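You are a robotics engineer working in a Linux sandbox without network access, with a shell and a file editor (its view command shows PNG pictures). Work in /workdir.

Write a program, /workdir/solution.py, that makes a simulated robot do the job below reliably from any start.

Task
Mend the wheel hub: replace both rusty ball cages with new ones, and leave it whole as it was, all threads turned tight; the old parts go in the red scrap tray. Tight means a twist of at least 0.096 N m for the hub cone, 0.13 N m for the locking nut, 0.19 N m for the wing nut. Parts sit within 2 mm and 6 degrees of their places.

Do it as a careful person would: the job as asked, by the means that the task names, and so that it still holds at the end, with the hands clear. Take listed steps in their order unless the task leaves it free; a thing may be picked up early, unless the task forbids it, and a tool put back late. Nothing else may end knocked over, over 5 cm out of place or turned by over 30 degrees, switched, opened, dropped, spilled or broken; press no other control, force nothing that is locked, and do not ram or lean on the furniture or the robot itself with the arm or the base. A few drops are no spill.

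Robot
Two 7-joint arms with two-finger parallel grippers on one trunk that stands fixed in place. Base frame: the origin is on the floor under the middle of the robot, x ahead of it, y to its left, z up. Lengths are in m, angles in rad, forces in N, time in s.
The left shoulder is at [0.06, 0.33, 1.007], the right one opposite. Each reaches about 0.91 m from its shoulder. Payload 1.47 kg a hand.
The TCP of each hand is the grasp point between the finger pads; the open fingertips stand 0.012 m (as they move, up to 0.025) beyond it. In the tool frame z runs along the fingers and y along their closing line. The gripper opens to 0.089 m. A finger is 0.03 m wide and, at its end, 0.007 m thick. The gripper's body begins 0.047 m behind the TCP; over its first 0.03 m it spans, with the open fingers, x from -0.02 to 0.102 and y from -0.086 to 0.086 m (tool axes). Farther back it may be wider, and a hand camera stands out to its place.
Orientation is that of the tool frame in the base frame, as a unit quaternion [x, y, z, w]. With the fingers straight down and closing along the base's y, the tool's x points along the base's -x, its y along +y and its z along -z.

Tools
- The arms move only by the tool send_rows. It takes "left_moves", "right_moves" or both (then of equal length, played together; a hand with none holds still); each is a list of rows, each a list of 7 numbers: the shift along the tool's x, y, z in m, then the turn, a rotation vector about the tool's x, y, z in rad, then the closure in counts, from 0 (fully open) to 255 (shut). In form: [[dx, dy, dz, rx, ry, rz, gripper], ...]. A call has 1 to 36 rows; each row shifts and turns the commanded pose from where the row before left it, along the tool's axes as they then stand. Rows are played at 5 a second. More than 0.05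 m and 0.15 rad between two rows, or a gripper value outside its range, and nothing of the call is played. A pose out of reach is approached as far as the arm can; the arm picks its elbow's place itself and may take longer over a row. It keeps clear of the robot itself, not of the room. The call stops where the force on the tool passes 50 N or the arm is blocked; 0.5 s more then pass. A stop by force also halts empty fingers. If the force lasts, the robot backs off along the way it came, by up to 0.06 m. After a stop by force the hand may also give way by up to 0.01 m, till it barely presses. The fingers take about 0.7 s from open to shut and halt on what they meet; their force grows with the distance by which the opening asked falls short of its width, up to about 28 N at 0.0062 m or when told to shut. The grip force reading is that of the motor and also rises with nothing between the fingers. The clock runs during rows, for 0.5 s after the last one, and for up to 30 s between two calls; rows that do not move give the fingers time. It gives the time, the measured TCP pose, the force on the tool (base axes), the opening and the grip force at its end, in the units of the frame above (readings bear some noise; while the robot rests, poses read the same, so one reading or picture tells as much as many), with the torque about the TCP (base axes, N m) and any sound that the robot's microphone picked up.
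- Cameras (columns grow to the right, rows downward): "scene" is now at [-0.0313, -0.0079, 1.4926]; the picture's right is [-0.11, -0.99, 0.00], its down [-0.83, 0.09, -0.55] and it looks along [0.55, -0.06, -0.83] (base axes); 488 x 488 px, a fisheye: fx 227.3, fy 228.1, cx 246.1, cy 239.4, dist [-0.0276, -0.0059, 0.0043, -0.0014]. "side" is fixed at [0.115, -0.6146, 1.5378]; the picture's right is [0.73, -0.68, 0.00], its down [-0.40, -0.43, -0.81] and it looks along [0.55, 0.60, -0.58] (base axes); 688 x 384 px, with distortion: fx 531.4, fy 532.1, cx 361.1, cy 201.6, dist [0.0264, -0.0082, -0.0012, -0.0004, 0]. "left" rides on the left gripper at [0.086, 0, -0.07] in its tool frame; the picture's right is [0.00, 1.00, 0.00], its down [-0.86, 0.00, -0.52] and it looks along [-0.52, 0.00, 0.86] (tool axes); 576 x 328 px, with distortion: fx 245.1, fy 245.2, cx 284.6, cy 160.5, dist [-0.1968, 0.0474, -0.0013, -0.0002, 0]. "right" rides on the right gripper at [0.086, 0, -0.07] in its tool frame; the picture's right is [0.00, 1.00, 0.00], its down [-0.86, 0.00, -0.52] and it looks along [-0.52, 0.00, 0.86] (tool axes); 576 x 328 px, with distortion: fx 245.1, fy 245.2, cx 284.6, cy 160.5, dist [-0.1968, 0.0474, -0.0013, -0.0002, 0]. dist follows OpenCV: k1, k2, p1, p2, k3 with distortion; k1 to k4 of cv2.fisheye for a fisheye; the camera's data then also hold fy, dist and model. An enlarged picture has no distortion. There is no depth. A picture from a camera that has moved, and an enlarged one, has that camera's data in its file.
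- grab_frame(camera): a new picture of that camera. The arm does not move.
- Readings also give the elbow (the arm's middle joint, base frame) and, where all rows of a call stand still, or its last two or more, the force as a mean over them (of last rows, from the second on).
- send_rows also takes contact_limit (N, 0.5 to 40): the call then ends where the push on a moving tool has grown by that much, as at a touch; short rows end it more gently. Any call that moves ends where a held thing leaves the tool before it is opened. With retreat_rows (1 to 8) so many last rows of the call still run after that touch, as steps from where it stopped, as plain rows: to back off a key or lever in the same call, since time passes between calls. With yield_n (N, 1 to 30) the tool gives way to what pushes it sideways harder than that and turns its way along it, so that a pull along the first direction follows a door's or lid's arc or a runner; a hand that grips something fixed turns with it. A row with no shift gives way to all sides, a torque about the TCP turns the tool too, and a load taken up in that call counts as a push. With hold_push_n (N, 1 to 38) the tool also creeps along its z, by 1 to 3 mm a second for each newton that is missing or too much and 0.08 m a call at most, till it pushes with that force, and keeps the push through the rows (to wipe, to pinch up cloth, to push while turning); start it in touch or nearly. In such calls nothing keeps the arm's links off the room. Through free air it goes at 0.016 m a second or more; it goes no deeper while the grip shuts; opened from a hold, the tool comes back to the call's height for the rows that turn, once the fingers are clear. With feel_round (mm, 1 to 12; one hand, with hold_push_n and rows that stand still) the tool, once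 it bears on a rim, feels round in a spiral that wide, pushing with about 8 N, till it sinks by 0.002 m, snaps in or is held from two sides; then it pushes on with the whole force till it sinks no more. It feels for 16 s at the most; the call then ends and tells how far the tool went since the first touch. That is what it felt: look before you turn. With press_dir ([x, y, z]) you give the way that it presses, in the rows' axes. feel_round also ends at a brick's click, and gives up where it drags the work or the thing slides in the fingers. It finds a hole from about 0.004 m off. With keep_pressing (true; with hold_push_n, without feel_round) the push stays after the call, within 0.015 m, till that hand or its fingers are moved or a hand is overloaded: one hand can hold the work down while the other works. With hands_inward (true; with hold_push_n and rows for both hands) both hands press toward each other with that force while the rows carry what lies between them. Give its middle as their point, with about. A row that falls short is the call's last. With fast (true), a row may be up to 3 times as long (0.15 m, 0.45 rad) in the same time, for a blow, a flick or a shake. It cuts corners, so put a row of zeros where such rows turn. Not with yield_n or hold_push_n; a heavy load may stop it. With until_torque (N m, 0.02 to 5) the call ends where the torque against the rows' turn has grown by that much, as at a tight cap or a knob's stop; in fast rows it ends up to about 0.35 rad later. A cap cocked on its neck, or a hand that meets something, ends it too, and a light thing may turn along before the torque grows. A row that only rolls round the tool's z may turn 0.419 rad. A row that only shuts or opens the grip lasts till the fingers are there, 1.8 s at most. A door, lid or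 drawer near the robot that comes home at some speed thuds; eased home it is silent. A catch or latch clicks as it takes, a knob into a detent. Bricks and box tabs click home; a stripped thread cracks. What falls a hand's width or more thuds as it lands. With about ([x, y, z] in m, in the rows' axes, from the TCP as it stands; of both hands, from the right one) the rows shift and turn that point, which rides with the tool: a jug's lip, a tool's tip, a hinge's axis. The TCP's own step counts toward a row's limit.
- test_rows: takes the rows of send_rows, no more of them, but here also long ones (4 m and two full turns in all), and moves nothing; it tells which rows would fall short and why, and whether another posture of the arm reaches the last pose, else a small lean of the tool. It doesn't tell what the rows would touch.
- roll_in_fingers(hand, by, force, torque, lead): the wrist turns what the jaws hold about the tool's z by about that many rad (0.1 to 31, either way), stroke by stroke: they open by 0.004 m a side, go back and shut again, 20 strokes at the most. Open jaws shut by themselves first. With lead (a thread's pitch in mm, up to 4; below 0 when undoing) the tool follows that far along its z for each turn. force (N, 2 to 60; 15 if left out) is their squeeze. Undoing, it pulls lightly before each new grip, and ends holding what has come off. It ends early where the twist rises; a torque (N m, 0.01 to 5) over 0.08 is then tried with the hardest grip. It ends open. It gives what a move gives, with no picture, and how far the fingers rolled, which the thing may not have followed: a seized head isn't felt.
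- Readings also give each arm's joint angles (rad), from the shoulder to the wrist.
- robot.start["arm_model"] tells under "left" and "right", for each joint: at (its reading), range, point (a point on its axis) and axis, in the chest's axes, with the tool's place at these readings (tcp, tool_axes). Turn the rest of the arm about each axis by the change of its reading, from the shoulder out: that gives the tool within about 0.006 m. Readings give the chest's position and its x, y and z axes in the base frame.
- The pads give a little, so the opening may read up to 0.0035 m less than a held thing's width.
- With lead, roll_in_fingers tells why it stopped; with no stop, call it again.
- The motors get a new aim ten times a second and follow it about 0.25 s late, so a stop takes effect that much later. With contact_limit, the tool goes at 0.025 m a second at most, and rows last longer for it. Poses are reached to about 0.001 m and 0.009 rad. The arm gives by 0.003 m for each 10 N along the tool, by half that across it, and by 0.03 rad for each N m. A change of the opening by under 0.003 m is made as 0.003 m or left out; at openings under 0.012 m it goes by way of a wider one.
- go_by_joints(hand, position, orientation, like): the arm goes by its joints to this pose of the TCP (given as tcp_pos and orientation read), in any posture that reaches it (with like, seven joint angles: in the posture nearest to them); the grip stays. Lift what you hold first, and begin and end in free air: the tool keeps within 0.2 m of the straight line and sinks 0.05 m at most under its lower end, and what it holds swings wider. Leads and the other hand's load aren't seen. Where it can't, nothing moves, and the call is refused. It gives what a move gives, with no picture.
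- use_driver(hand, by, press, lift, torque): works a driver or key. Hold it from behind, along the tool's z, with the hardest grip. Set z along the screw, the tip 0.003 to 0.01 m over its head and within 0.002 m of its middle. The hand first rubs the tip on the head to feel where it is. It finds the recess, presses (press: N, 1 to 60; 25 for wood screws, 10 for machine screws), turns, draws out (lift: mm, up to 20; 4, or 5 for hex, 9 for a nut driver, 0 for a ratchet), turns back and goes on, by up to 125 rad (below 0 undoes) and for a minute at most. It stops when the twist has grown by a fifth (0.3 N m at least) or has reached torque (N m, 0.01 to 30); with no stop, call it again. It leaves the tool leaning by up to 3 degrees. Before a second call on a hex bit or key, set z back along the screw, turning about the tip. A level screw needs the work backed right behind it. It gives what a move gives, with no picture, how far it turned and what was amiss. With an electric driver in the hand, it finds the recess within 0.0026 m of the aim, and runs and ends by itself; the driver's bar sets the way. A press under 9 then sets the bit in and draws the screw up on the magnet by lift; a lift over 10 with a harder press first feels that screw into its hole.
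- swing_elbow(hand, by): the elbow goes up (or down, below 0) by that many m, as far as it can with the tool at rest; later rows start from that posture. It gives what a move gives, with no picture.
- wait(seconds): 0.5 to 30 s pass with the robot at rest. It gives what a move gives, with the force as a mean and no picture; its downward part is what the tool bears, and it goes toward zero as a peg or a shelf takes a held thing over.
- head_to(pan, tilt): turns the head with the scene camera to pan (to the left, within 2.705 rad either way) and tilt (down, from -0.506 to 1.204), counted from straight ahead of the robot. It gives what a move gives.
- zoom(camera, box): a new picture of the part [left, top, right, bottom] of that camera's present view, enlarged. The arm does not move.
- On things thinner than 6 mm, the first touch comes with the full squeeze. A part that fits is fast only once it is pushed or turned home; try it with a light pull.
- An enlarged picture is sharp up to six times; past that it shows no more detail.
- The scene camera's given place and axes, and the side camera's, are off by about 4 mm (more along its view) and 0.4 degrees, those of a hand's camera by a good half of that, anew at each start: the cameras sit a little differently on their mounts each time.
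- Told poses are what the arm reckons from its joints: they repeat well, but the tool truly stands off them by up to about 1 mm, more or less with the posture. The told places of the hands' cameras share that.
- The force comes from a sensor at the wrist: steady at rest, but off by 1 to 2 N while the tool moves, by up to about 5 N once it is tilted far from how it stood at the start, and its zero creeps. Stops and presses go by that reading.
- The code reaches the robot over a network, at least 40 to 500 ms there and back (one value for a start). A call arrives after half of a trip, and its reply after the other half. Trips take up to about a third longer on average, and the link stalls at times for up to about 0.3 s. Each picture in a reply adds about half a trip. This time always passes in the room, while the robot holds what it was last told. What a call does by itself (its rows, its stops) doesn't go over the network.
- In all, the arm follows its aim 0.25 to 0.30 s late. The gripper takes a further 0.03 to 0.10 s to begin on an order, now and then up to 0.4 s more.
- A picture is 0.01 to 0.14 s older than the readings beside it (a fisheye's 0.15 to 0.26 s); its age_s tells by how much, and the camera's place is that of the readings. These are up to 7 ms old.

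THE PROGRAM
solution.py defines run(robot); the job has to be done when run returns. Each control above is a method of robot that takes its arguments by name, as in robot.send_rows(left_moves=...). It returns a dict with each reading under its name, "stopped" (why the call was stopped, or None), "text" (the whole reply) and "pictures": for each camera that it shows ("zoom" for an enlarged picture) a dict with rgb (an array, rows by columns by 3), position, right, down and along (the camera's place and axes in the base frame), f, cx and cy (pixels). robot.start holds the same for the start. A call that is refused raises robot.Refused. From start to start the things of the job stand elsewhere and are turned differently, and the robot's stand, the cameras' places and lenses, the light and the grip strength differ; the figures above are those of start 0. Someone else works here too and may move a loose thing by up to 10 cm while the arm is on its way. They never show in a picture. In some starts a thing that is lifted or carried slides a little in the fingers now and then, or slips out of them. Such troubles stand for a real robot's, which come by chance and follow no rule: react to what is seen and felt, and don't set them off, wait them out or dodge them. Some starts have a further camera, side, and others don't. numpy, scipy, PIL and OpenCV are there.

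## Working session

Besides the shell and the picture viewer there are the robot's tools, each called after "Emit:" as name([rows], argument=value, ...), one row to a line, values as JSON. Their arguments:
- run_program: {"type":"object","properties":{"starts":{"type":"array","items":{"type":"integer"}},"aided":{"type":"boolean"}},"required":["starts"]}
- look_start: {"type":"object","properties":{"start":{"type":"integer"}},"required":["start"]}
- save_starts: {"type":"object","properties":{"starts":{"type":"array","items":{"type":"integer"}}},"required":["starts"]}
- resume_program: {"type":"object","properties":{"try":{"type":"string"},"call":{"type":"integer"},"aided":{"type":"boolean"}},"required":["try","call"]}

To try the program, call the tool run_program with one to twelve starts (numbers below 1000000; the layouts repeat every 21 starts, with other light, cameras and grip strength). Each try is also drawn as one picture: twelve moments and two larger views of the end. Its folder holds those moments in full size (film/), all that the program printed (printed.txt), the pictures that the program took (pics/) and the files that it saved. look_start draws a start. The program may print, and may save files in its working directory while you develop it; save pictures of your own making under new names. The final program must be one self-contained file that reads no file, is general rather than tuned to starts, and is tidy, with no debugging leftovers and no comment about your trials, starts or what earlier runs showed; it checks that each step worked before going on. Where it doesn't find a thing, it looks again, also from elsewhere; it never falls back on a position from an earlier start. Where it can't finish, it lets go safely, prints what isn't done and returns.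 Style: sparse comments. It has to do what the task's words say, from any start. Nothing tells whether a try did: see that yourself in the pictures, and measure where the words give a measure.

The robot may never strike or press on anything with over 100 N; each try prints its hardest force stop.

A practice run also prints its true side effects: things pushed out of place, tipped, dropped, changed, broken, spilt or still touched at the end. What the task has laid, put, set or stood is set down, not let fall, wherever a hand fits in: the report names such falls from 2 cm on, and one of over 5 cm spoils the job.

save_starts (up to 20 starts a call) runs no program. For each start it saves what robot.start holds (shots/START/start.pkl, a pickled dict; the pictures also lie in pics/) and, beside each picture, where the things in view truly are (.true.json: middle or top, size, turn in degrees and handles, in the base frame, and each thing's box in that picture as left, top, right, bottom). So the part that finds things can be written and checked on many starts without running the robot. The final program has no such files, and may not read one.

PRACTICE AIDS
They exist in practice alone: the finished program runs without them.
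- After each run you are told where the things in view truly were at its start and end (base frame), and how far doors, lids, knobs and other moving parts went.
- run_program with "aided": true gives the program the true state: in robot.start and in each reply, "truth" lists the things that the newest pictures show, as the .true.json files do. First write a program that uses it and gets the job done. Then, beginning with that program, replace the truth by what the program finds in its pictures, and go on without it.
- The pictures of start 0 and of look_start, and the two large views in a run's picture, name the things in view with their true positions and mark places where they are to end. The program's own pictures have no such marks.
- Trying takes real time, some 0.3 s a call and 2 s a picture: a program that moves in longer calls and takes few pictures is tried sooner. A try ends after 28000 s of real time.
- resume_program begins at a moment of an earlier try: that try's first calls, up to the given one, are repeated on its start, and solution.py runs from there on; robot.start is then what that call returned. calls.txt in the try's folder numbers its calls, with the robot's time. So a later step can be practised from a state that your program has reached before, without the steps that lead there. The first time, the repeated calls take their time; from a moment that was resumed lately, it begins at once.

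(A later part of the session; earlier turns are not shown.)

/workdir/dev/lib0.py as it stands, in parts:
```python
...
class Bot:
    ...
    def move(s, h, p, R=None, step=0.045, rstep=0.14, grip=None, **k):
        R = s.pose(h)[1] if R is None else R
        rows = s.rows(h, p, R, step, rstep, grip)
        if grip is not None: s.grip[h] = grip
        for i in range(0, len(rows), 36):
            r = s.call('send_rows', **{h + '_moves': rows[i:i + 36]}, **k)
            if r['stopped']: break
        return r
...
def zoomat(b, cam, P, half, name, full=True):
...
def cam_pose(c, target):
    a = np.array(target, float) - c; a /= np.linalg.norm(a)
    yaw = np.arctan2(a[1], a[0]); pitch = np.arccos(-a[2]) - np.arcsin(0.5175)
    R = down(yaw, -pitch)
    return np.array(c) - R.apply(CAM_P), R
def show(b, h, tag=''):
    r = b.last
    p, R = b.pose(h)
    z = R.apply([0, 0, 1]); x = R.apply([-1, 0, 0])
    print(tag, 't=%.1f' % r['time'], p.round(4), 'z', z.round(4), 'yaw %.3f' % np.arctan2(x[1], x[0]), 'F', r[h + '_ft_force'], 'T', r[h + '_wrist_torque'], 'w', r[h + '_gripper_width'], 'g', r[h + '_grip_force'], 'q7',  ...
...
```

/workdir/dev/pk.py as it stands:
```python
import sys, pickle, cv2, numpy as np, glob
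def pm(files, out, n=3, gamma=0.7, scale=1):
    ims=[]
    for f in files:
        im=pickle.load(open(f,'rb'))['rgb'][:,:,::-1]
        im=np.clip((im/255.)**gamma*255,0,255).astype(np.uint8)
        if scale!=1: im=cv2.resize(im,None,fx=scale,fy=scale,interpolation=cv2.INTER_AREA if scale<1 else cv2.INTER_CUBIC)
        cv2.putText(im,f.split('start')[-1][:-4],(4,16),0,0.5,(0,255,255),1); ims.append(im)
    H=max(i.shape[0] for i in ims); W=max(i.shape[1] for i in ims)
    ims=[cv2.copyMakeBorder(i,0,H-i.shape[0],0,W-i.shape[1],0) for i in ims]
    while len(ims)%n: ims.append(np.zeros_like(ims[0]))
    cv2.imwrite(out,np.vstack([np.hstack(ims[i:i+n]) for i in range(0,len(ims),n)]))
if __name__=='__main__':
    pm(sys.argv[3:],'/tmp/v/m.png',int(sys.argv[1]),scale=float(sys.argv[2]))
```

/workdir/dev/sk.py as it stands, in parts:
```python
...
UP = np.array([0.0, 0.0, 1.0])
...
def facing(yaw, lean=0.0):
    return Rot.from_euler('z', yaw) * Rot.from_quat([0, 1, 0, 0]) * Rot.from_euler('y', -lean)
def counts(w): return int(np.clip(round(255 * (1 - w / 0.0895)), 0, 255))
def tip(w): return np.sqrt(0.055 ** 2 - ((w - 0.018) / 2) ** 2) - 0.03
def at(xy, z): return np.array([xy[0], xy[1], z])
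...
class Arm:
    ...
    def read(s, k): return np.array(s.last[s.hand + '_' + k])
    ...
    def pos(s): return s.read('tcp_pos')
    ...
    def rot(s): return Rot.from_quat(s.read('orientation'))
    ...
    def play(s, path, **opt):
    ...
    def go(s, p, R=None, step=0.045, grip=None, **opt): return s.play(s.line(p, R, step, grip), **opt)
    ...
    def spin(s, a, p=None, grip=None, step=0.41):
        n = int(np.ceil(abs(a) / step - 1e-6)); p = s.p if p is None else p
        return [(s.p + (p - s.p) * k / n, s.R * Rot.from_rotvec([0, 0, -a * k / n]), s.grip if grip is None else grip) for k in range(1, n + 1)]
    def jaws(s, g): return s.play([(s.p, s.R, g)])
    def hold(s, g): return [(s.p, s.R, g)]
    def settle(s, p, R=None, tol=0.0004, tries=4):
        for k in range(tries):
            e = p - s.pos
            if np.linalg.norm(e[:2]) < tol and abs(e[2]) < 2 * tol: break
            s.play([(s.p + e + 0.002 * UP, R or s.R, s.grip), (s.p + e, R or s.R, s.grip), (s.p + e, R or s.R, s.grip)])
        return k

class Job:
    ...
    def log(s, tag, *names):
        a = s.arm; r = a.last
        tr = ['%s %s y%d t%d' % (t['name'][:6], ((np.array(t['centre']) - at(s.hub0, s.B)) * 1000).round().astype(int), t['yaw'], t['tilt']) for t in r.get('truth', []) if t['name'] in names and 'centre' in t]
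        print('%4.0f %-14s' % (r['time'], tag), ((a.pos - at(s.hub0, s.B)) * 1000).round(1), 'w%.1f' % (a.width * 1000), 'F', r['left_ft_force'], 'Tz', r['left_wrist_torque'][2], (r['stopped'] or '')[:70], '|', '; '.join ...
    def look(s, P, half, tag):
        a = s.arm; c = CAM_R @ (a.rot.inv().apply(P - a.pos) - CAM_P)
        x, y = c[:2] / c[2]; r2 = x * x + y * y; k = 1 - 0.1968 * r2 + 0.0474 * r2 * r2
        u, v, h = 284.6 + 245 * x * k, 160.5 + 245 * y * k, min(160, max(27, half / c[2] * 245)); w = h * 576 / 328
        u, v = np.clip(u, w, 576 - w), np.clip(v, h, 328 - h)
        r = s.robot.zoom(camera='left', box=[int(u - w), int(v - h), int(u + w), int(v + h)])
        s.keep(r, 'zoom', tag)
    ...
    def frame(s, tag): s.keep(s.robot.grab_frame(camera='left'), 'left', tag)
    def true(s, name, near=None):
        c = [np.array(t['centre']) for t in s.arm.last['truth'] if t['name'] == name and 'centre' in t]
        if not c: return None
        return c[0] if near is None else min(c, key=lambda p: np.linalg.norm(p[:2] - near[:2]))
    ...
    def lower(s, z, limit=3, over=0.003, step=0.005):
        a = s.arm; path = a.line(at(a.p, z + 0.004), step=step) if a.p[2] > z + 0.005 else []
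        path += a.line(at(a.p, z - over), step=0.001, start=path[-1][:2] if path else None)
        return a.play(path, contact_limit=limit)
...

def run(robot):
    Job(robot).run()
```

```bash
cd /workdir && ls runs/008_start0/*.pkl | tr '\n' ' ' && mkdir -p /tmp/v && python3 dev/pk.py 2 1 runs/008_start0/p22_upper.pkl runs/008_start1/p22_upper.pkl runs/008_start10/p22_upper.pkl runs/008_start0/p*new1*.pkl && cat runs/008_start0/printed.txt | head -60 | cut -c1-230
```

```text
runs/008_start0/p00_start.pkl runs/008_start0/p01_over1.pkl runs/008_start0/p02_over2.pkl runs/008_start0/p03_cal0.pkl runs/008_start0/p04_wing0.pkl runs/008_start0/p05_cal1.pkl runs/008_start0/p06_wing1.pkl runs/008_start0/p07_cal2.pkl runs/008_start0/p08_wing2.pkl runs/008_start0/p09_cal3.pkl runs/008_start0/p10_wing3.pkl runs/008_start0/p11_wing.pkl runs/008_start0/p12_held_wing.pkl runs/008_start0/p13_parked_wing.pkl runs/008_start0/p14_lock.pkl runs/008_start0/p15_held_lock.pkl runs/008_start0/p16_parked_lock.pkl runs/008_start0/p17_held_dust.pkl runs/008_start0/p18_parked_dust.pkl runs/008_start0/p19_hub .pkl runs/008_start0/p20_held_hub .pkl runs/008_start0/p21_parked_hub .pkl runs/008_start0/p22_upper.pkl runs/008_start0/p23_held_rusty.pkl runs/008_start0/p24_tray.pkl runs/008_start0/p25_tray_after.pkl runs/008_start0/p26_shell.pkl runs/008_start0/p27_held_hub .pkl runs/008_start0/p28_parked_hub .pkl runs/008_start0/p29_lower.pkl runs/008_start0/p30_held_rusty.pkl runs/008_start0/p31_tray.pkl runs/008_start0/p32_tray_after.pkl runs/008_start0/p33_bare.pkl runs/008_start0/p34_new0.pkl runs/008_start0/p35_onto_new .pkl runs/008_start0/p36_lower_new.pkl runs/008_start0/p37_fetch_hub .pkl runs/008_start0/p38_onto_hub .pkl runs/008_start0/p39_shell_on.pkl runs/008_start0/p40_new1.pkl runs/008_start0/p41_onto_new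 .pkl runs/008_start0/p42_upper_new.pkl runs/008_start0/p43_fetch_hub .pkl runs/008_start0/p44_onto_hub .pkl runs/008_start0/p45_done_hub .pkl runs/008_start0/p46_fetch_dust.pkl runs/008_start0/p47_onto_dust.pkl runs/008_start0/p48_fetch_lock.pkl runs/008_start0/p49_onto_lock.pkl runs/008_start0/p50_done_lock.pkl runs/008_start0/p51_fetch_wing.pkl runs/008_start0/p52_onto_wing.pkl runs/008_start0/p53_done_wing.pkl runs/008_start0/p54_end.pkl   23 axle top       [5.000e-01 2.000e-01 2.022e+02] w0.0 F [-0.3, 0.3, 0.9] Tz -0.01 stopped in row 7 (left hand): the force on the tool changed by as much | 
B 0.7589413601349979
  28 grip wing      [-1.000e-01 -1.000e-01  1.812e+02] w18.8 F [-1.4, -0.1, 0.4] Tz -0.01  | wing n [  0   0 166] y-90 t0
  29  break         [-1.000e-01 -2.000e-01  1.812e+02] w18.8 F [0.2, 0.2, 0.1] Tz -0.07  | wing n [  0   0 166] y-90 t0
 112  off 6.45      [  0.   -0.2 189.2] w18.8 F [0.0, -0.1, -0.1] Tz 0.0  | wing n [  0   0 174] y53 t1
hub [0.07 0.  ] [0.09273618 0.09486833]
 116 held           [-3.000e-01  2.000e-01  2.152e+02] w18.4 F [-0.3, 0.0, 0.5] Tz 0.0  | wing n [  0   0 202] y-123 t0
 120 over           [-115.5   59.    37.3] w18.4 F [-0.7, 0.0, 0.2] Tz 0.0  | wing n [-115   59   24] y169 t0
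 122 set -1.2       [-115.6   59.1   25.3] w18.4 F [-0.1, 0.3, 0.4] Tz 0.0 stopped in row 9 (left hand): the force on the tool changed by as much | wing n [-115   59   12] y169 t1
 124 parked         [-115.8   59.1   70.3] w30.8 F [-0.4, 0.0, 0.2] Tz -0.01  | wing n [-115   59   11] y169 t0
 129 grip lock      [ 1.000e-01 -2.000e-01  1.715e+02] w16.8 F [-0.2, -0.7, 0.2] Tz 0.01  | lockin [  0   0 150] y-90 t0
 131  break         [ 1.000e-01 -2.000e-01  1.716e+02] w17.2 F [0.4, 0.3, 0.5] Tz -0.17  | lockin [  0   0 150] y-82 t0
 192  off 6.70      [  0.6  -0.4 181.2] w17.2 F [0.1, 0.3, -0.2] Tz 0.0  | lockin [  0   0 158] y163 t0
 197 held           [  0.6   0.  215.2] w17.2 F [0.3, 0.5, 0.3] Tz 0.01  | lockin [  0   0 192] y-136 t0
 199 over           [-114.6    0.    37.8] w17.2 F [0.2, 0.1, -0.1] Tz -0.01  | lockin [-115    0   15] y-144 t0
 201 set 0.5        [-114.6    0.    26.5] w17.2 F [0.3, 0.2, 0.5] Tz 0.0 stopped in row 8 (left hand): the force on the tool changed by as much | lockin [-115    0    4] y-144 t0
 203 parked         [-115.5   -0.7   71.6] w29.1 F [0.0, 0.0, 0.0] Tz 0.0  | lockin [-115    0    4] y-144 t0
 207 grip shield    [ -0.9  -0.4 159.4] w34.8 F [0.0, 0.0, 0.1] Tz 0.0  | dust s [  0   0 139] y-90 t0
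 210 held           [ -0.5  -0.6 215.6] w34.8 F [0.1, 0.0, -0.2] Tz 0.0  | dust s [  0   0 196] y-90 t0
 212 over           [-115.2  -59.9   38.1] w34.8 F [-0.1, 0.1, 0.5] Tz 0.0  | dust s [-114  -60   18] y-90 t0
 214 set 0.6        [-114.9  -60.3   26.6] w34.8 F [-0.1, 0.3, 0.5] Tz 0.0 stopped in row 9 (left hand): the force on the tool changed by as much | dust s [-114  -60    7] y-90 t0
 216 parked         [-115.   -59.9   71.2] w46.0 F [-0.1, 0.3, 0.3] Tz -0.01  | dust s [-114  -60    6] y-90 t0
 223 grip hub       [ 1.000e-01 -1.000e-01  1.592e+02] w16.8 F [0.3, -0.7, 0.1] Tz 0.0  | hub co [  0   0 135] y-90 t0
 224  break         [ 0.000e+00 -1.000e-01  1.592e+02] w17.2 F [0.0, -0.5, 0.1] Tz -0.16  | hub co [  0   0 135] y-82 t0
 268  off 5.04      [  0.3   0.3 166.7] w16.8 F [0.1, 0.2, 0.0] Tz 0.0  | hub co [  0   0 141] y-77 t0
 273 held           [-2.000e-01 -1.000e-01  2.153e+02] w16.8 F [-0.3, -0.4, -0.4] Tz 0.0  | hub co [  0   0 189] y-16 t0
 277 over           [-35.4 200.   43.2] w16.8 F [0.4, -0.1, 0.1] Tz 0.0  | hub co [-35 200  16] y-7 t1
 278 set 2.5        [-35.  199.4  34. ] w16.8 F [0.1, 0.2, 0.5] Tz 0.01 stopped in row 7 (left hand): the force on the tool changed by as much | hub co [-35 199   7] y-7 t0
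 281 parked         [-35.2 199.9  78.3] w29.1 F [-0.1, 0.1, 0.2] Tz 0.0  | hub co [-35 199   7] y-7 t0
 292 rim 0.4        [  0.3  -0.2 152.1] w29.1 F [0.1, -0.1, 0.8] Tz 0.01 stopped in row 7 (left hand): the force on the tool changed by as much | 
 293 grip upper     [1.400e+00 1.000e-01 1.557e+02] w9.2 F [0.6, 0.1, 5.2] Tz 0.0  | rusty  [  0   0 127] y-91 t0
 294 LIFT STOP      [1.400e+00 1.000e-01 1.557e+02] w9.2 F [2.3, -0.3, 0.3] Tz 0.04 stopped in row 4 (left hand): the force on the tool changed by as much | 
 296 LIFT STOP      [1.300e+00 1.000e-01 1.557e+02] w9.2 F [5.6, -0.8, -1.8] Tz 0.05 stopped in row 3 (left hand): the force on the tool changed by as much | 
 297 LIFT STOP      [  1.1   0.  155.8] w9.2 F [4.7, -1.1, -2.1] Tz 0.04 stopped in row 4 (left hand): the force on the tool changed by as much | 
 297 held           [  1.1   0.  155.8] w9.2 F [4.7, -1.1, -2.1] Tz 0.04 stopped in row 4 (left hand): the force on the tool changed by as much | rusty  [  0   0 127] y-91 t0
 299 TRAVEL STOP    [   0.3 -173.5  157. ] w9.2 F [-2.0, 0.6, 2.2] Tz 0.01 stopped in row 6 (left hand): the force on the tool passed its limit a | 
 299 tray           [   0.3 -173.5  157. ] w9.2 F [-2.0, 0.6, 2.2] Tz 0.01 stopped in row 6 (left hand): the force on the tool passed its limit a | rusty  [  10 -176  127] y-142 t1; red sc [ -56 -293   12] y-48 t0
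 301 in tray        [   2.8 -178.5  158.9] w9.2 F [-4.8, 3.7, 0.8] Tz 0.13 stopped in row 2 (left hand): the force on the tool changed by as much | rusty  [  13 -179  129] y-142 t2
 304 left           [   5.  -182.   230.7] w36.0 F [-0.5, -0.7, 0.2] Tz 0.05  | rusty  [  11 -177  127] y-142 t0
 310 grip shell     [ -5.3  -0.2 128.1] w0.0 F [-0.1, -0.6, 0.6] Tz 0.05  | hub sh [  10 -177   91] y-142 t0
 316 held           [ -5.9  -2.1 266.5] w0.0 F [-0.4, -0.7, 0.4] Tz 0.05  | hub sh [  10 -177   91] y-142 t0
 319 over           [-31.1 279.2  91.5] w0.0 F [-0.2, -0.8, 0.7] Tz 0.05  | hub sh [  10 -177   91] y-142 t0
 322 set 2.9        [-31.1 278.6  76.4] w0.0 F [-0.2, -0.5, 0.5] Tz 0.03  | hub sh [  10 -177   91] y-142 t0
 324 parked         [-31.8 278.7 106.4] w63.3 F [-0.4, -0.5, 0.2] Tz 0.04  | hub sh [  10 -177   91] y-142 t0
 333 grip lower     [-5.8 -0.2 73.1] w0.0 F [-0.2, -0.7, 0.5] Tz 0.06  | rusty  [  11 -177  127] y-142 t0
 339 held           [ -6.1  -1.  211.6] w0.0 F [-0.1, -0.8, 0.4] Tz 0.06  | rusty  [  11 -177  127] y-142 t0
 342 tray           [ -63.  -270.4  112.1] w0.0 F [-0.4, -0.3, 0.3] Tz 0.02  | rusty  [  11 -177  127] y-142 t0; red sc [ -56 -293   12] y-48 t0
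 346 in tray        [ -62.4 -269.2   32.1] w0.0 F [-1.2, 0.3, 2.5] Tz 0.03  | rusty  [  11 -177  127] y-142 t0
 349 left           [ -62.9 -271.   101.4] w36.0 F [-0.1, -0.4, 0.5] Tz 0.03  | rusty  [  11 -177  127] y-142 t0
 355 new            [-109.5 -210.2   78.4] w39.2 F [-0.5, -0.6, 0.5] Tz 0.05  | new ba [-105 -151   15] y-90 t0; new ba [-105 -210   15] y-118 t0
 362 grip new       [-111.1 -209.    33.4] w25.2 F [-0.2, -0.8, 0.7] Tz 0.06  | new ba [-105 -151   15] y-90 t0; new ba [-105 -210   15] y-118 t0
 372 above 3        [ -6.2  -0.3 202.7] w25.2 F [-0.1, -0.6, 0.5] Tz 0.04  | new ba [-105 -151   15] y-90 t0; new ba [  0   0 184] y-102 t0
 381 seated 0.5     [-5.6  1.1 73.9] w25.2 F [-0.4, -0.4, 0.7] Tz 0.03  | new ba [-105 -151   15] y-90 t0; new ba [ 1  1 56] y-102 t0
 382 lower new      [ -6.    0.9 113.5] w39.2 F [-0.4, -0.4, -0.1] Tz 0.03  | new ba [-105 -151   15] y-90 t0; new ba [ 6 13  3] y-105 t0
 386 fetch          [-27.9 276.6 126.5] w65.2 F [-0.2, -0.5, 0.4] Tz 0.04  | hub sh [  10 -177   91] y-142 t0
 390 grip           [-31.2 278.3  76.9] w0.0 F [-0.2, -0.4, 0.7] Tz 0.03  | hub sh [  10 -177   91] y-142 t0
 400 above 3        [ -4.9   0.4 258. ] w0.0 F [-0.4, -0.5, 0.2] Tz 0.05  | hub sh [  10 -177   91] y-142 t0
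 408 seated 0.5     [ -4.5   1.4 132.4] w0.0 F [-0.5, -0.9, 0.7] Tz 0.08  | hub sh [  10 -177   91] y-142 t0
 410 shell on       [ -5.    0.3 223.3] w65.2 F [-0.5, -0.5, 0.2] Tz 0.04  | new ba [-105 -151   15] y-90 t0; hub sh [  10 -177   91] y-142 t0; new ba [ 6 13  3] y-105 t0
 413 new            [-103.2 -151.3   85.5] w40.0 F [0.3, 0.0, 0.1] Tz 0.0  | new ba [-105 -151   15] y-90 t0; new ba [ 6 13  3] y-105 t0
```

View /tmp/v/m.png

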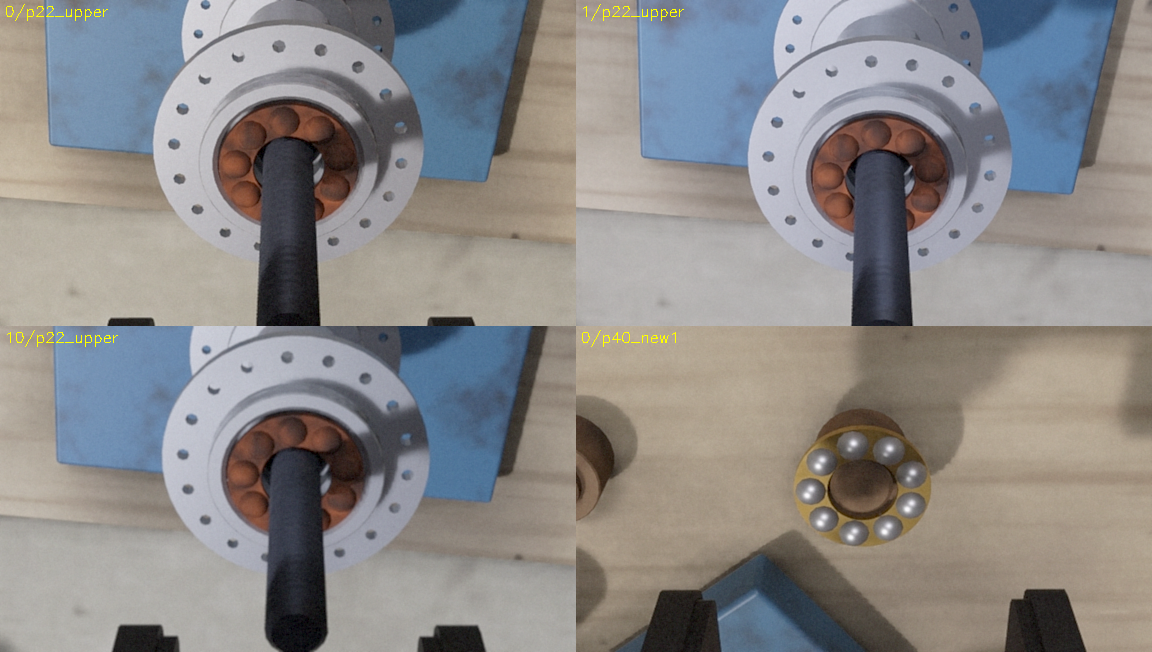

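```bash
cd /workdir && python3 - <<'E'
src=open('dev/sk.py').read().replace("def run(robot):\n    Job(robot).run()","")
lib=open('dev/lib0.py').read()
exp='''
def run(robot):
    s=Job(robot); a=s.arm; a.grip=counts(0.031); s.B=B=0.75894
    s.hub0=s.true('hub shell')[:2]; s.hub=s.hub0.copy()
    b=Bot(robot)
    a.go(at(s.hub,B+0.22)); a.play(a.spin(3*np.pi/2-0.1))
    b.last=a.last
    P=at(s.hub,B+0.128)
    p,R=cam_pose(P+[0,-0.17,0.012],P)
    b.move('right',np.array([p[0],p[1]-0.05,p[2]+0.1]),R); b.move('right',p,R); show(b,'right')
    n=[0]
    def side(tag):
        zoomat(b,'right',P+[0,0,0.003],27,'s%02d_%s'%(n[0],tag),full=False); n[0]+=1
    side('free')
    z=B+0.127+tip(0.03)
    for pre,g,dy in [(0,0.0225,0),(0.0015,0.0225,0),(0.003,0.0225,0)]:
        a.go(at(s.hub,z+0.005),grip=counts(0.031)); a.settle(at(s.hub,z+0.005))
        s.lower(z,2); s.log('rim')
        if pre: a.go(a.p-pre*UP); s.log('pre')
        side('rim')
        a.jaws(counts(g)); s.log('grip','rusty ball cage'); print(a.last['left_grip_force']); side('grip')
        a.go(a.pos+0.008*UP,step=0.002,contact_limit=10); side('lift'); s.frame('x'); s.log('lift','rusty ball cage')
        a.go(a.pos-0.007*UP,step=0.002,contact_limit=3)
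        a.jaws(counts(0.031)); a.go(at(s.hub,z+0.005))
'''
open('solution.py','w').write(src+lib+exp)
E
```

```text
(no output)
```

Emit:
resume_program(try="008_start0", call=151, aided=true)

```text
start 0: the program ran to its end; ended at 332 s after 57 calls; force stops 0; side effects: none; picture: runs/009_start0/film.png
truly, at the start (base frame, m): new ball cage middle [0.545, 0.0, 0.774], turned -90.0 degrees; hub shell middle [0.65, 0.15, 0.85], turned -90.0 degrees; new ball cage middle [0.545, -0.06, 0.774], turned -90.0 degrees; dust shield middle [0.65, 0.15, 0.898], turned -90.0 degrees; locking nut middle [0.65, 0.15, 0.909], turned -90.0 degrees; wing nut middle [0.65, 0.15, 0.925], turned -90.0 degrees; red scrap tray top [0.653, -0.016, 0.763], turned -19.0 degrees; red scrap tray middle [0.653, -0.016, 0.771], turned -19.0 degrees
truly, at the end (base frame, m): new ball cage middle [0.545, 0.0, 0.774], turned -90.0 degrees; hub shell middle [0.65, 0.15, 0.85], turned -90.0 degrees; new ball cage middle [0.545, -0.06, 0.774], turned -90.0 degrees; dust shield middle [0.536, 0.09, 0.765], turned -90.0 degrees; hub cone middle [0.615, 0.349, 0.766], turned -7.0 degrees; locking nut middle [0.535, 0.15, 0.763], turned -144.0 degrees; wing nut middle [0.535, 0.209, 0.77], turned 169.0 degrees; rusty ball cage middle [0.651, 0.15, 0.886], turned -90.0 degrees; red scrap tray top [0.653, -0.016, 0.763], turned -19.0 degrees; axle jig middle [0.65, 0.15, 0.848], turned -90.0 degrees; hub board middle [0.61, 0.15, 0.767], turned -90.0 degrees; red scrap tray middle [0.653, -0.016, 0.771], turned -19.0 degrees; box spanner middle [0.878, 0.102, 0.767], turned -72.0 degrees; pliers handle middle [0.874, 0.01, 0.755], turned to -0.0 degrees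 (shut -6.0, open 32.0); pliers middle [0.866, 0.006, 0.755], turned -90.0 degrees; leaflet middle [0.841, -0.235, 0.883], turned -90.0 degrees
truly, parts that move: spare pedal platform turns from 0 (shut) to 360 (open) degrees: 0 at the start, 0 to 0 on the way, 0 at the end; pliers handle turns from -6 (shut) to 32 (open) degrees: -0 at the start, -0 to -0 on the way, -0 at the end; fourth length of chain turns from -100 (shut) to 100 (open) degrees: 0 at the start, 0 to 0 on the way, 0 at the end; fifth length of chain turns from -100 (shut) to 100 (open) degrees: -0 at the start, -0 to -0 on the way, -0 at the end; third length of chain turns from -100 (shut) to 100 (open) degrees: -0 at the start, -0 to -0 on the way, -0 at the end; sixth length of chain turns from -100 (shut) to 100 (open) degrees: -0 at the start, -0 to -0 on the way, -0 at the end
 t=292.2 [ 0.5584 -0.095   1.0498] z [ 0.1582  0.6376 -0.7539] yaw 1.000 F [-0.4, 0.1, -0.6] T [0.06, -0.03, -0.02] w 0.0888 g 0.1 q7 -3.063 None
 298 rim            [5.000e-01 1.000e-01 1.521e+02] w29.1 F [0.2, 0.3, 0.6] Tz 0.0 stopped in row 8 (left hand): the force on the tool changed by as much | 
 300 grip           [  0.2   0.6 155.1] w22.4 F [0.4, -0.1, 1.0] Tz 0.0 stopped in row 1 (left hand): the held thing left the tool; the comman | rusty  [ -1   0 127] y-90 t1
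0.2
 301 lift           [  0.5   0.2 162.9] w22.4 F [-0.1, 0.1, -0.1] Tz 0.0  | rusty  [  0   0 127] y-90 t0
 312 rim            [  0.4  -0.7 152. ] w30.4 F [0.2, 0.3, 0.8] Tz 0.0 stopped in row 7 (left hand): the force on the tool changed by as much | 
 313 pre            [  0.4  -0.6 152. ] w30.4 F [-0.1, 0.0, 2.4] Tz 0.0  | 
 315 grip           [  1.   -0.8 154.9] w22.4 F [0.3, 0.0, 1.8] Tz 0.0 stopped in row 1 (left hand): the held thing left the tool; the comman | rusty  [  0   0 127] y-90 t0
0.0
 317 lift           [  1.2  -0.9 163.4] w22.4 F [0.0, -0.1, -0.1] Tz 0.0  | rusty  [  1   0 127] y-90 t0
 324 rim            [  0.   -0.7 151.9] w30.4 F [0.1, 0.3, 0.4] Tz 0.01 stopped in row 8 (left hand): the force on the tool changed by as much | 
 325 pre            [  0.2  -0.7 151.8] w30.8 F [-0.9, 0.0, 4.5] Tz 0.01  | 
 327 grip           [ 2.000e-01 -1.000e-01  1.551e+02] w22.4 F [-0.2, 0.0, 1.0] Tz 0.0 stopped in row 1 (left hand): the held thing left the tool; the comman | rusty  [  1   0 127] y-90 t0
0.4
 328 lift           [ 1.200e+00 -1.000e-01  1.627e+02] w22.0 F [0.2, -0.1, 0.4] Tz 0.0  | rusty  [  1   0 127] y-90 t0
```

```bash
cd /workdir && head -3 runs/009_start0/printed.txt | cut -c1-250; python3 dev/pk.py 2 1 runs/009_start0/s0[0-5]*.pkl
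```

```text
 t=292.2 [ 0.5584 -0.095   1.0498] z [ 0.1582  0.6376 -0.7539] yaw 1.000 F [-0.4, 0.1, -0.6] T [0.06, -0.03, -0.02] w 0.0888 g 0.1 q7 -3.063 None
 298 rim            [5.000e-01 1.000e-01 1.521e+02] w29.1 F [0.2, 0.3, 0.6] Tz 0.0 stopped in row 8 (left hand): the force on the tool changed by as much | 
 300 grip           [  0.2   0.6 155.1] w22.4 F [0.4, -0.1, 1.0] Tz 0.0 stopped in row 1 (left hand): the held thing left the tool; the comman | rusty  [ -1   0 127] y-90 t1
```

View /tmp/v/m.png

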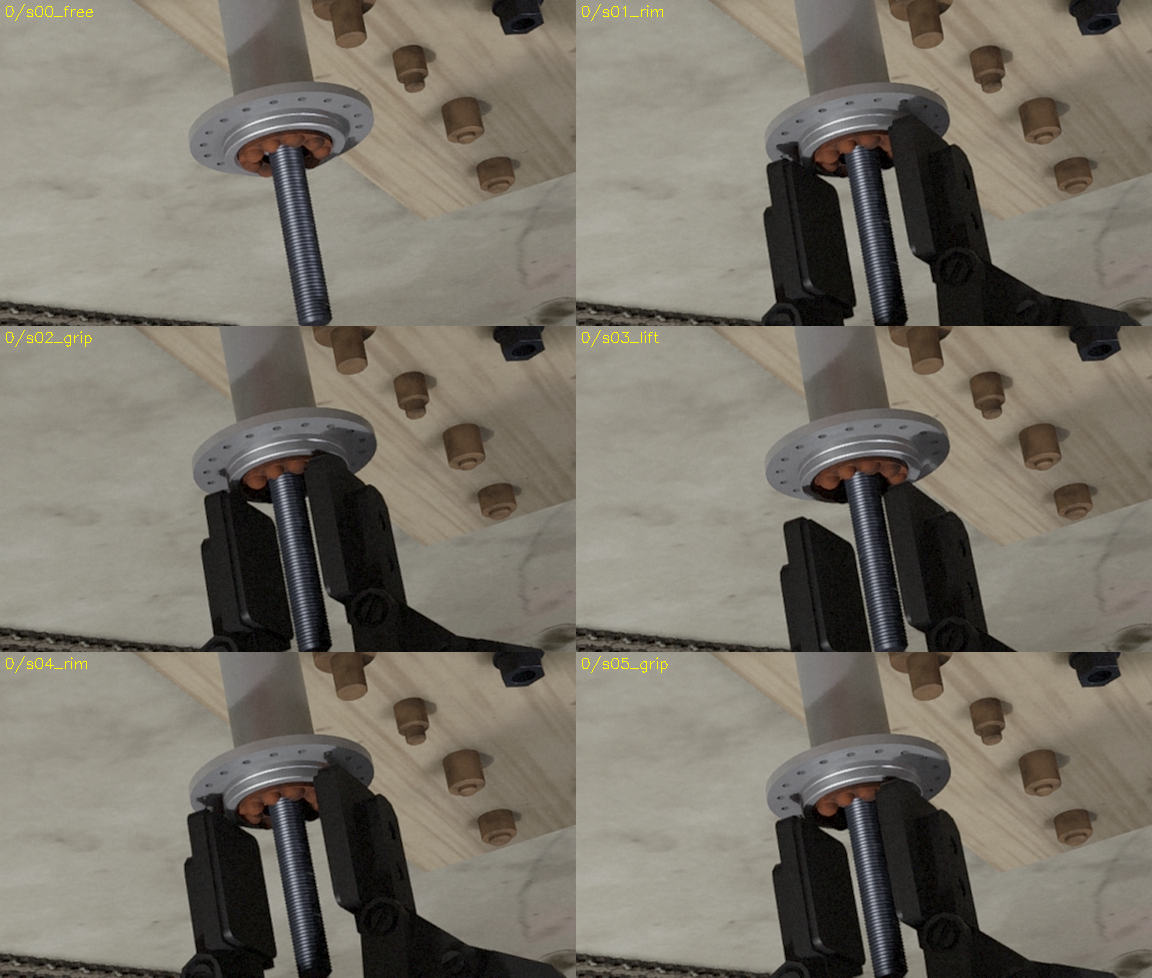

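```bash
cd /workdir && python3 - <<'E'
src=open('dev/sk.py').read().replace("def run(robot):\n    Job(robot).run()","")
exp='''
def run(robot):
    np.set_printoptions(suppress=True)
    s=Job(robot); a=s.arm; a.grip=counts(0.031); s.B=B=0.75894
    s.hub0=s.true('hub shell')[:2]; s.hub=s.hub0.copy()
    z=B+0.127+tip(0.03)
    def rep(tag):
        t=s.true('rusty ball cage')
        return '%s z%.1f w%.1f g%.1f Fz%.1f cage%.0f %s|'%(tag,(a.pos[2]-B)*1000,a.width*1000,a.last['left_grip_force'],a.last['left_ft_force'][2],(t[2]-B)*1000,'STOP' if a.last['stopped'] else '')
    for yaw in (0.0,0.26):
      for c in (182,183,184,185,186,187,188):
        a.go(at(s.hub,z+0.005),facing(yaw),grip=counts(0.031)); a.settle(at(s.hub,z+0.005))
        s.lower(z,2); o=[rep('rim')]
        a.jaws(c); o.append(rep('grip'))
        a.go(a.pos+0.008*UP,step=0.002); o.append(rep('lift'))
        a.go(a.pos-0.007*UP,step=0.002,contact_limit=3)
        a.jaws(counts(0.031))
        print(yaw,c,*o,flush=True)
'''
open('solution.py','w').write(src+exp)
E
```

```text
(no output)
```

Emit:
resume_program(try="008_start0", call=151, aided=true)

```text
start 0: the program ran to its end; ended at 429 s after 108 calls; force stops 0; side effects: none; picture: runs/010_start0/film.png
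truly, at the start (base frame, m): new ball cage middle [0.545, 0.0, 0.774], turned -90.0 degrees; hub shell middle [0.65, 0.15, 0.85], turned -90.0 degrees; new ball cage middle [0.545, -0.06, 0.774], turned -90.0 degrees; dust shield middle [0.65, 0.15, 0.898], turned -90.0 degrees; locking nut middle [0.65, 0.15, 0.909], turned -90.0 degrees; wing nut middle [0.65, 0.15, 0.925], turned -90.0 degrees; red scrap tray top [0.653, -0.016, 0.763], turned -19.0 degrees; red scrap tray middle [0.653, -0.016, 0.771], turned -19.0 degrees
truly, at the end (base frame, m): new ball cage middle [0.545, 0.0, 0.774], turned -90.0 degrees; hub shell middle [0.65, 0.15, 0.85], turned -91.0 degrees; new ball cage middle [0.545, -0.06, 0.774], turned -90.0 degrees; dust shield middle [0.536, 0.09, 0.765], turned -90.0 degrees; hub cone middle [0.615, 0.349, 0.766], turned -7.0 degrees; locking nut middle [0.535, 0.15, 0.763], turned -144.0 degrees; wing nut middle [0.535, 0.209, 0.77], turned 169.0 degrees; rusty ball cage middle [0.65, 0.149, 0.886], turned -91.0 degrees; red scrap tray top [0.653, -0.016, 0.763], turned -19.0 degrees; axle jig middle [0.65, 0.15, 0.848], turned -90.0 degrees; hub board middle [0.61, 0.15, 0.767], turned -90.0 degrees; red scrap tray middle [0.653, -0.016, 0.771], turned -19.0 degrees; box spanner middle [0.878, 0.102, 0.767], turned -72.0 degrees; pliers handle middle [0.874, 0.01, 0.755], turned to -0.0 degrees (shut -6.0, open 32.0); pliers middle [0.866, 0.006, 0.755], turned -90.0 degrees; spare pedal middle [0.53, -0.556, 0.761], turned -4.0 degrees
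truly, parts that move: pliers handle turns from -6 (shut) to 32 (open) degrees: -0 at the start, -0 to -0 on the way, -0 at the end
0.0 182 rim z152.2 w29.1 g0.6 Fz0.8 cage127 STOP| grip z152.8 w25.6 g1.1 Fz2.1 cage127 | lift z160.3 w25.6 g1.0 Fz-0.1 cage135 |
0.0 183 rim z151.7 w30.8 g0.0 Fz0.6 cage127 STOP| grip z152.6 w25.6 g1.8 Fz2.3 cage127 | lift z160.5 w25.6 g2.5 Fz0.1 cage135 |
0.0 184 rim z151.4 w30.8 g0.1 Fz0.6 cage127 STOP| grip z152.6 w25.6 g0.8 Fz2.4 cage127 | lift z160.6 w24.8 g0.1 Fz0.1 cage127 |
0.0 185 rim z151.9 w30.8 g0.1 Fz1.1 cage127 STOP| grip z155.1 w24.4 g0.0 Fz1.2 cage127 STOP| lift z163.0 w24.4 g0.1 Fz0.3 cage127 |
0.0 186 rim z151.8 w30.4 g0.1 Fz0.9 cage127 STOP| grip z154.9 w24.4 g0.1 Fz5.3 cage128 | lift z163.3 w24.0 g0.0 Fz-0.3 cage127 |
0.0 187 rim z151.8 w30.0 g0.0 Fz0.9 cage127 STOP| grip z155.2 w23.6 g0.0 Fz1.5 cage127 STOP| lift z162.9 w23.6 g0.0 Fz-0.2 cage127 |
0.0 188 rim z151.7 w30.4 g0.1 Fz0.8 cage127 STOP| grip z155.3 w22.8 g0.1 Fz1.1 cage127 STOP| lift z162.4 w22.8 g0.1 Fz0.1 cage127 |
0.26 182 rim z151.5 w30.8 g0.2 Fz0.8 cage127 STOP| grip z152.0 w26.0 g0.4 Fz1.8 cage127 | lift z160.3 w26.0 g0.0 Fz0.3 cage127 |
0.26 183 rim z151.4 w30.8 g0.1 Fz0.5 cage127 STOP| grip z153.6 w23.6 g3.9 Fz3.0 cage127 | lift z162.3 w25.6 g0.1 Fz0.0 cage127 |
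0.26 184 rim z151.5 w30.8 g0.1 Fz0.5 cage127 STOP| grip z154.2 w23.6 g7.3 Fz3.5 cage128 | lift z162.0 w24.8 g0.1 Fz-0.3 cage127 |
0.26 185 rim z151.6 w30.8 g0.0 Fz0.9 cage127 STOP| grip z152.4 w25.2 g1.2 Fz1.7 cage127 | lift z160.8 w25.2 g1.1 Fz-0.4 cage136 |
0.26 186 rim z151.4 w30.8 g0.0 Fz0.7 cage127 STOP| grip z152.7 w24.8 g1.3 Fz2.7 cage127 | lift z160.6 w24.0 g0.0 Fz0.0 cage127 |
0.26 187 rim z151.8 w31.2 g0.2 Fz1.0 cage127 STOP| grip z152.9 w24.8 g1.1 Fz2.8 cage127 | lift z160.5 w24.0 g0.1 Fz0.2 cage127 |
0.26 188 rim z151.8 w30.0 g0.2 Fz0.8 cage127 STOP| grip z155.1 w23.6 g0.1 Fz2.0 cage127 STOP| lift z162.7 w23.6 g0.0 Fz0.0 cage127 |
```

```bash
cd /workdir && python3 - <<'E'
src=open('dev/sk.py').read().replace("def run(robot):\n    Job(robot).run()","")
exp='''
def run(robot):
    np.set_printoptions(suppress=True)
    s=Job(robot); a=s.arm; a.grip=counts(0.031); s.B=B=0.75894
    s.hub0=s.true('hub shell')[:2]; s.hub=s.hub0.copy()
    def rep(tag):
        t=s.true('rusty ball cage'); c=(a.pos+a.rot.apply([0.015,0,0.0249])-at(s.hub,B))*1000
        return '%s %s w%.1f g%.1f Fz%.1f cage%.0f %s|'%(tag,c.round(1),a.width*1000,a.last['left_grip_force'],a.last['left_ft_force'][2],(t[2]-B)*1000,'STOP' if a.last['stopped'] else '')
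    for lean in (10,20,30,45):
      for dx in (0,-0.002,0.002):
        R=facing(0,np.radians(lean)); p=at(s.hub+[dx,0],B+0.127)-R.apply([0.015,0,0.0249])
        a.go(p+0.008*UP,R,grip=counts(0.031)); a.settle(p+0.005*UP)
        s.lower(p[2],2,over=0.005); o=[rep('rim')]
        a.jaws(counts(0.0225)); o.append(rep('grip'))
        a.go(a.pos+0.008*UP,step=0.002); robot.wait(seconds=2); a.play(a.hold(a.grip)); o.append(rep('lift'))
        if dx==0: s.look(at(s.hub,B+0.135),0.025,'l%d'%lean)
        a.go(a.pos-0.007*UP,step=0.002,contact_limit=3)
        a.jaws(counts(0.031))
        print(lean,dx,*o,flush=True)
'''
open('solution.py','w').write(src+exp)
E
```

```text
(no output)
```

Emit:
resume_program(try="008_start0", call=151, aided=true)

```text
start 0: the program ran to its end; ended at 475 s after 139 calls; force stops 0; side effects: none; picture: runs/011_start0/film.png
truly, at the start (base frame, m): new ball cage middle [0.545, 0.0, 0.774], turned -90.0 degrees; hub shell middle [0.65, 0.15, 0.85], turned -90.0 degrees; new ball cage middle [0.545, -0.06, 0.774], turned -90.0 degrees; dust shield middle [0.65, 0.15, 0.898], turned -90.0 degrees; locking nut middle [0.65, 0.15, 0.909], turned -90.0 degrees; wing nut middle [0.65, 0.15, 0.925], turned -90.0 degrees; red scrap tray top [0.653, -0.016, 0.763], turned -19.0 degrees; red scrap tray middle [0.653, -0.016, 0.771], turned -19.0 degrees
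truly, at the end (base frame, m): new ball cage middle [0.545, 0.0, 0.774], turned -90.0 degrees; hub shell middle [0.65, 0.149, 0.85], turned -106.0 degrees; new ball cage middle [0.545, -0.06, 0.774], turned -90.0 degrees; dust shield middle [0.536, 0.09, 0.765], turned -90.0 degrees; hub cone middle [0.615, 0.349, 0.766], turned -7.0 degrees; locking nut middle [0.535, 0.15, 0.763], turned -144.0 degrees; wing nut middle [0.535, 0.209, 0.77], turned 169.0 degrees; rusty ball cage middle [0.65, 0.149, 0.886], turned -105.0 degrees; red scrap tray top [0.653, -0.016, 0.763], turned -19.0 degrees; axle jig middle [0.65, 0.15, 0.848], turned -90.0 degrees; hub board middle [0.61, 0.15, 0.767], turned -90.0 degrees; red scrap tray middle [0.653, -0.016, 0.771], turned -19.0 degrees; box spanner middle [0.878, 0.102, 0.767], turned -72.0 degrees; pliers handle middle [0.874, 0.01, 0.755], turned to -0.0 degrees (shut -6.0, open 32.0); pliers middle [0.866, 0.006, 0.755], turned -90.0 degrees; spare pedal middle [0.53, -0.556, 0.761], turned -4.0 degrees
truly, parts that move: pliers handle turns from -6 (shut) to 32 (open) degrees: -0 at the start, -0 to -0 on the way, -0 at the end
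10 0 rim [  0.   -0.5 126.8] w29.1 g0.3 Fz0.8 cage127 STOP| grip [  1.   -0.2 129.8] w22.4 g0.1 Fz4.1 cage127 | lift [  0.6  -0.2 137.7] w22.4 g0.0 Fz0.0 cage127 |
10 -0.002 rim [ -1.7   0.1 126.5] w30.8 g0.1 Fz1.0 cage127 STOP| grip [ -1.3  -0.2 129.3] w22.8 g0.6 Fz4.1 cage127 | lift [ -1.7  -0.  137.5] w22.4 g0.0 Fz0.2 cage127 |
10 0.002 rim [  2.2   0.2 126.7] w30.4 g0.1 Fz1.6 cage127 STOP| grip [  2.9   0.2 129.8] w22.0 g0.2 Fz4.6 cage127 | lift [  2.6   0.7 137.9] w22.0 g0.1 Fz0.3 cage127 |
20 0 rim [  0.2   0.1 126.7] w31.2 g0.0 Fz1.1 cage127 STOP| grip [  1.2   0.1 129.6] w22.0 g0.0 Fz4.5 cage127 | lift [  1.   -0.4 138. ] w22.0 g0.1 Fz0.3 cage127 |
20 -0.002 rim [ -1.9   0.9 126.6] w31.2 g0.1 Fz1.2 cage127 STOP| grip [ -1.9   0.  129. ] w22.4 g0.9 Fz4.5 cage127 | lift [ -2.6  -0.4 137.2] w22.0 g0.1 Fz0.4 cage127 |
20 0.002 rim [  2.9   0.3 126.1] w31.2 g0.2 Fz0.7 cage127 STOP| grip [  3.2  -0.2 128.7] w22.8 g1.6 Fz3.6 cage127 | lift [  2.8   0.1 136.8] w22.4 g0.0 Fz0.1 cage127 |
30 0 rim [  0.4  -0.2 126.8] w30.4 g0.3 Fz1.0 cage127 STOP| grip [  1.   -0.1 129.9] w22.4 g0.1 Fz2.1 cage127 STOP| lift [  1.1  -0.1 137.6] w22.4 g0.1 Fz0.4 cage127 |
30 -0.002 rim [ -2.    0.2 126.4] w30.8 g1.2 Fz0.9 cage127 STOP| grip [ -1.9   1.1 130.4] w21.6 g0.1 Fz1.2 cage127 STOP| lift [ -1.7   0.6 138.1] w22.0 g0.1 Fz0.3 cage127 |
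30 0.002 rim [  1.8   0.3 126.8] w30.8 g0.1 Fz1.1 cage127 STOP| grip [  2.    0.  127.9] w24.8 g18.1 Fz3.0 cage127 | lift [  2.6  -0.1 135.9] w24.8 g17.7 Fz0.0 cage135 |
45 0 rim [  0.9  -0.2 126.8] w30.8 g1.0 Fz1.1 cage127 STOP| grip [  0.4  -0.4 127.6] w25.2 g18.3 Fz3.1 cage127 | lift [ -0.1  -0.9 135.2] w25.2 g18.4 Fz0.2 cage135 |
45 -0.002 rim [ -1.5   0.2 126.9] w30.4 g0.0 Fz1.2 cage127 STOP| grip [ -1.2   0.3 127.6] w25.2 g18.1 Fz2.9 cage127 | lift [ -1.8   0.3 135. ] w25.2 g17.6 Fz0.1 cage135 |
45 0.002 rim [  2.6  -0.  126.5] w31.2 g0.0 Fz1.1 cage127 STOP| grip [  1.8  -0.7 127.9] w24.8 g17.8 Fz2.9 cage127 | lift [  1.3  -0.5 135.6] w24.8 g18.0 Fz0.3 cage135 |
```

```bash
cd /workdir && python3 - <<'E'
src=open('dev/sk.py').read().replace("def run(robot):\n    Job(robot).run()","")
exp='''
def run(robot):
    np.set_printoptions(suppress=True)
    s=Job(robot); a=s.arm; a.grip=counts(0.031); s.B=B=0.75894
    s.hub0=s.true('hub shell')[:2]; s.hub=s.hub0.copy()
    def rep(tag):
        t=s.true('rusty ball cage'); c=(a.pos+a.rot.apply([0.015,0,0.0249])-at(s.hub,B))*1000
        return '%s %s w%.1f g%.0f Fz%.0f cage%.0f %s|'%(tag,c.round(1),a.width*1000,a.last['left_grip_force'],a.last['left_ft_force'][2],(t[2]-B)*1000,'STOP' if a.last['stopped'] else '')
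    for lean,yaw,dx,dy,g,up in [(45,0,-4,0,0.0225,0),(45,0,4,0,0.0225,0),(45,0,0,0,0,0),(45,0,0,1.5,0.0225,0),(45,0.13,0,0,0.0225,0),(45,0.26,0,0,0.0225,0),(45,0.39,0,0,0.0225,0),(45,0.26,0,0,0,0),(45,0,0,0,0.0225,1),(52,0,0,0,0.0225,0),(52,0.26,0,0,0,0),(38,0,1,0,0.0225,0),(38,0.26,1,0,0,0),(45,0,-6,0,0.0225,0),(45,0,6,0,0.0225,0)]:
        R=facing(yaw,np.radians(lean)); p=at(s.hub,B+0.127)+Rot.from_euler('z',yaw).apply([dx/1000,dy/1000,0])-R.apply([0.015,0,0.0249])
        a.go(p+0.008*UP,R,grip=counts(0.032)); a.settle(p+0.005*UP)
        s.lower(p[2],2,over=0.005); o=[rep('rim')]
        if up: a.go(a.pos+0.001*UP)
        a.jaws(counts(g)); o.append(rep('grip'))
        a.go(a.pos+0.008*UP,step=0.002); robot.wait(seconds=3); a.play(a.hold(a.grip)); o.append(rep('lift'))
        a.go(a.pos-0.007*UP,step=0.002,contact_limit=3)
        a.jaws(counts(0.032))
        print(lean,yaw,dx,dy,g,up,*o,flush=True)
'''
open('solution.py','w').write(src+exp)
E
```

```text
(no output)
```

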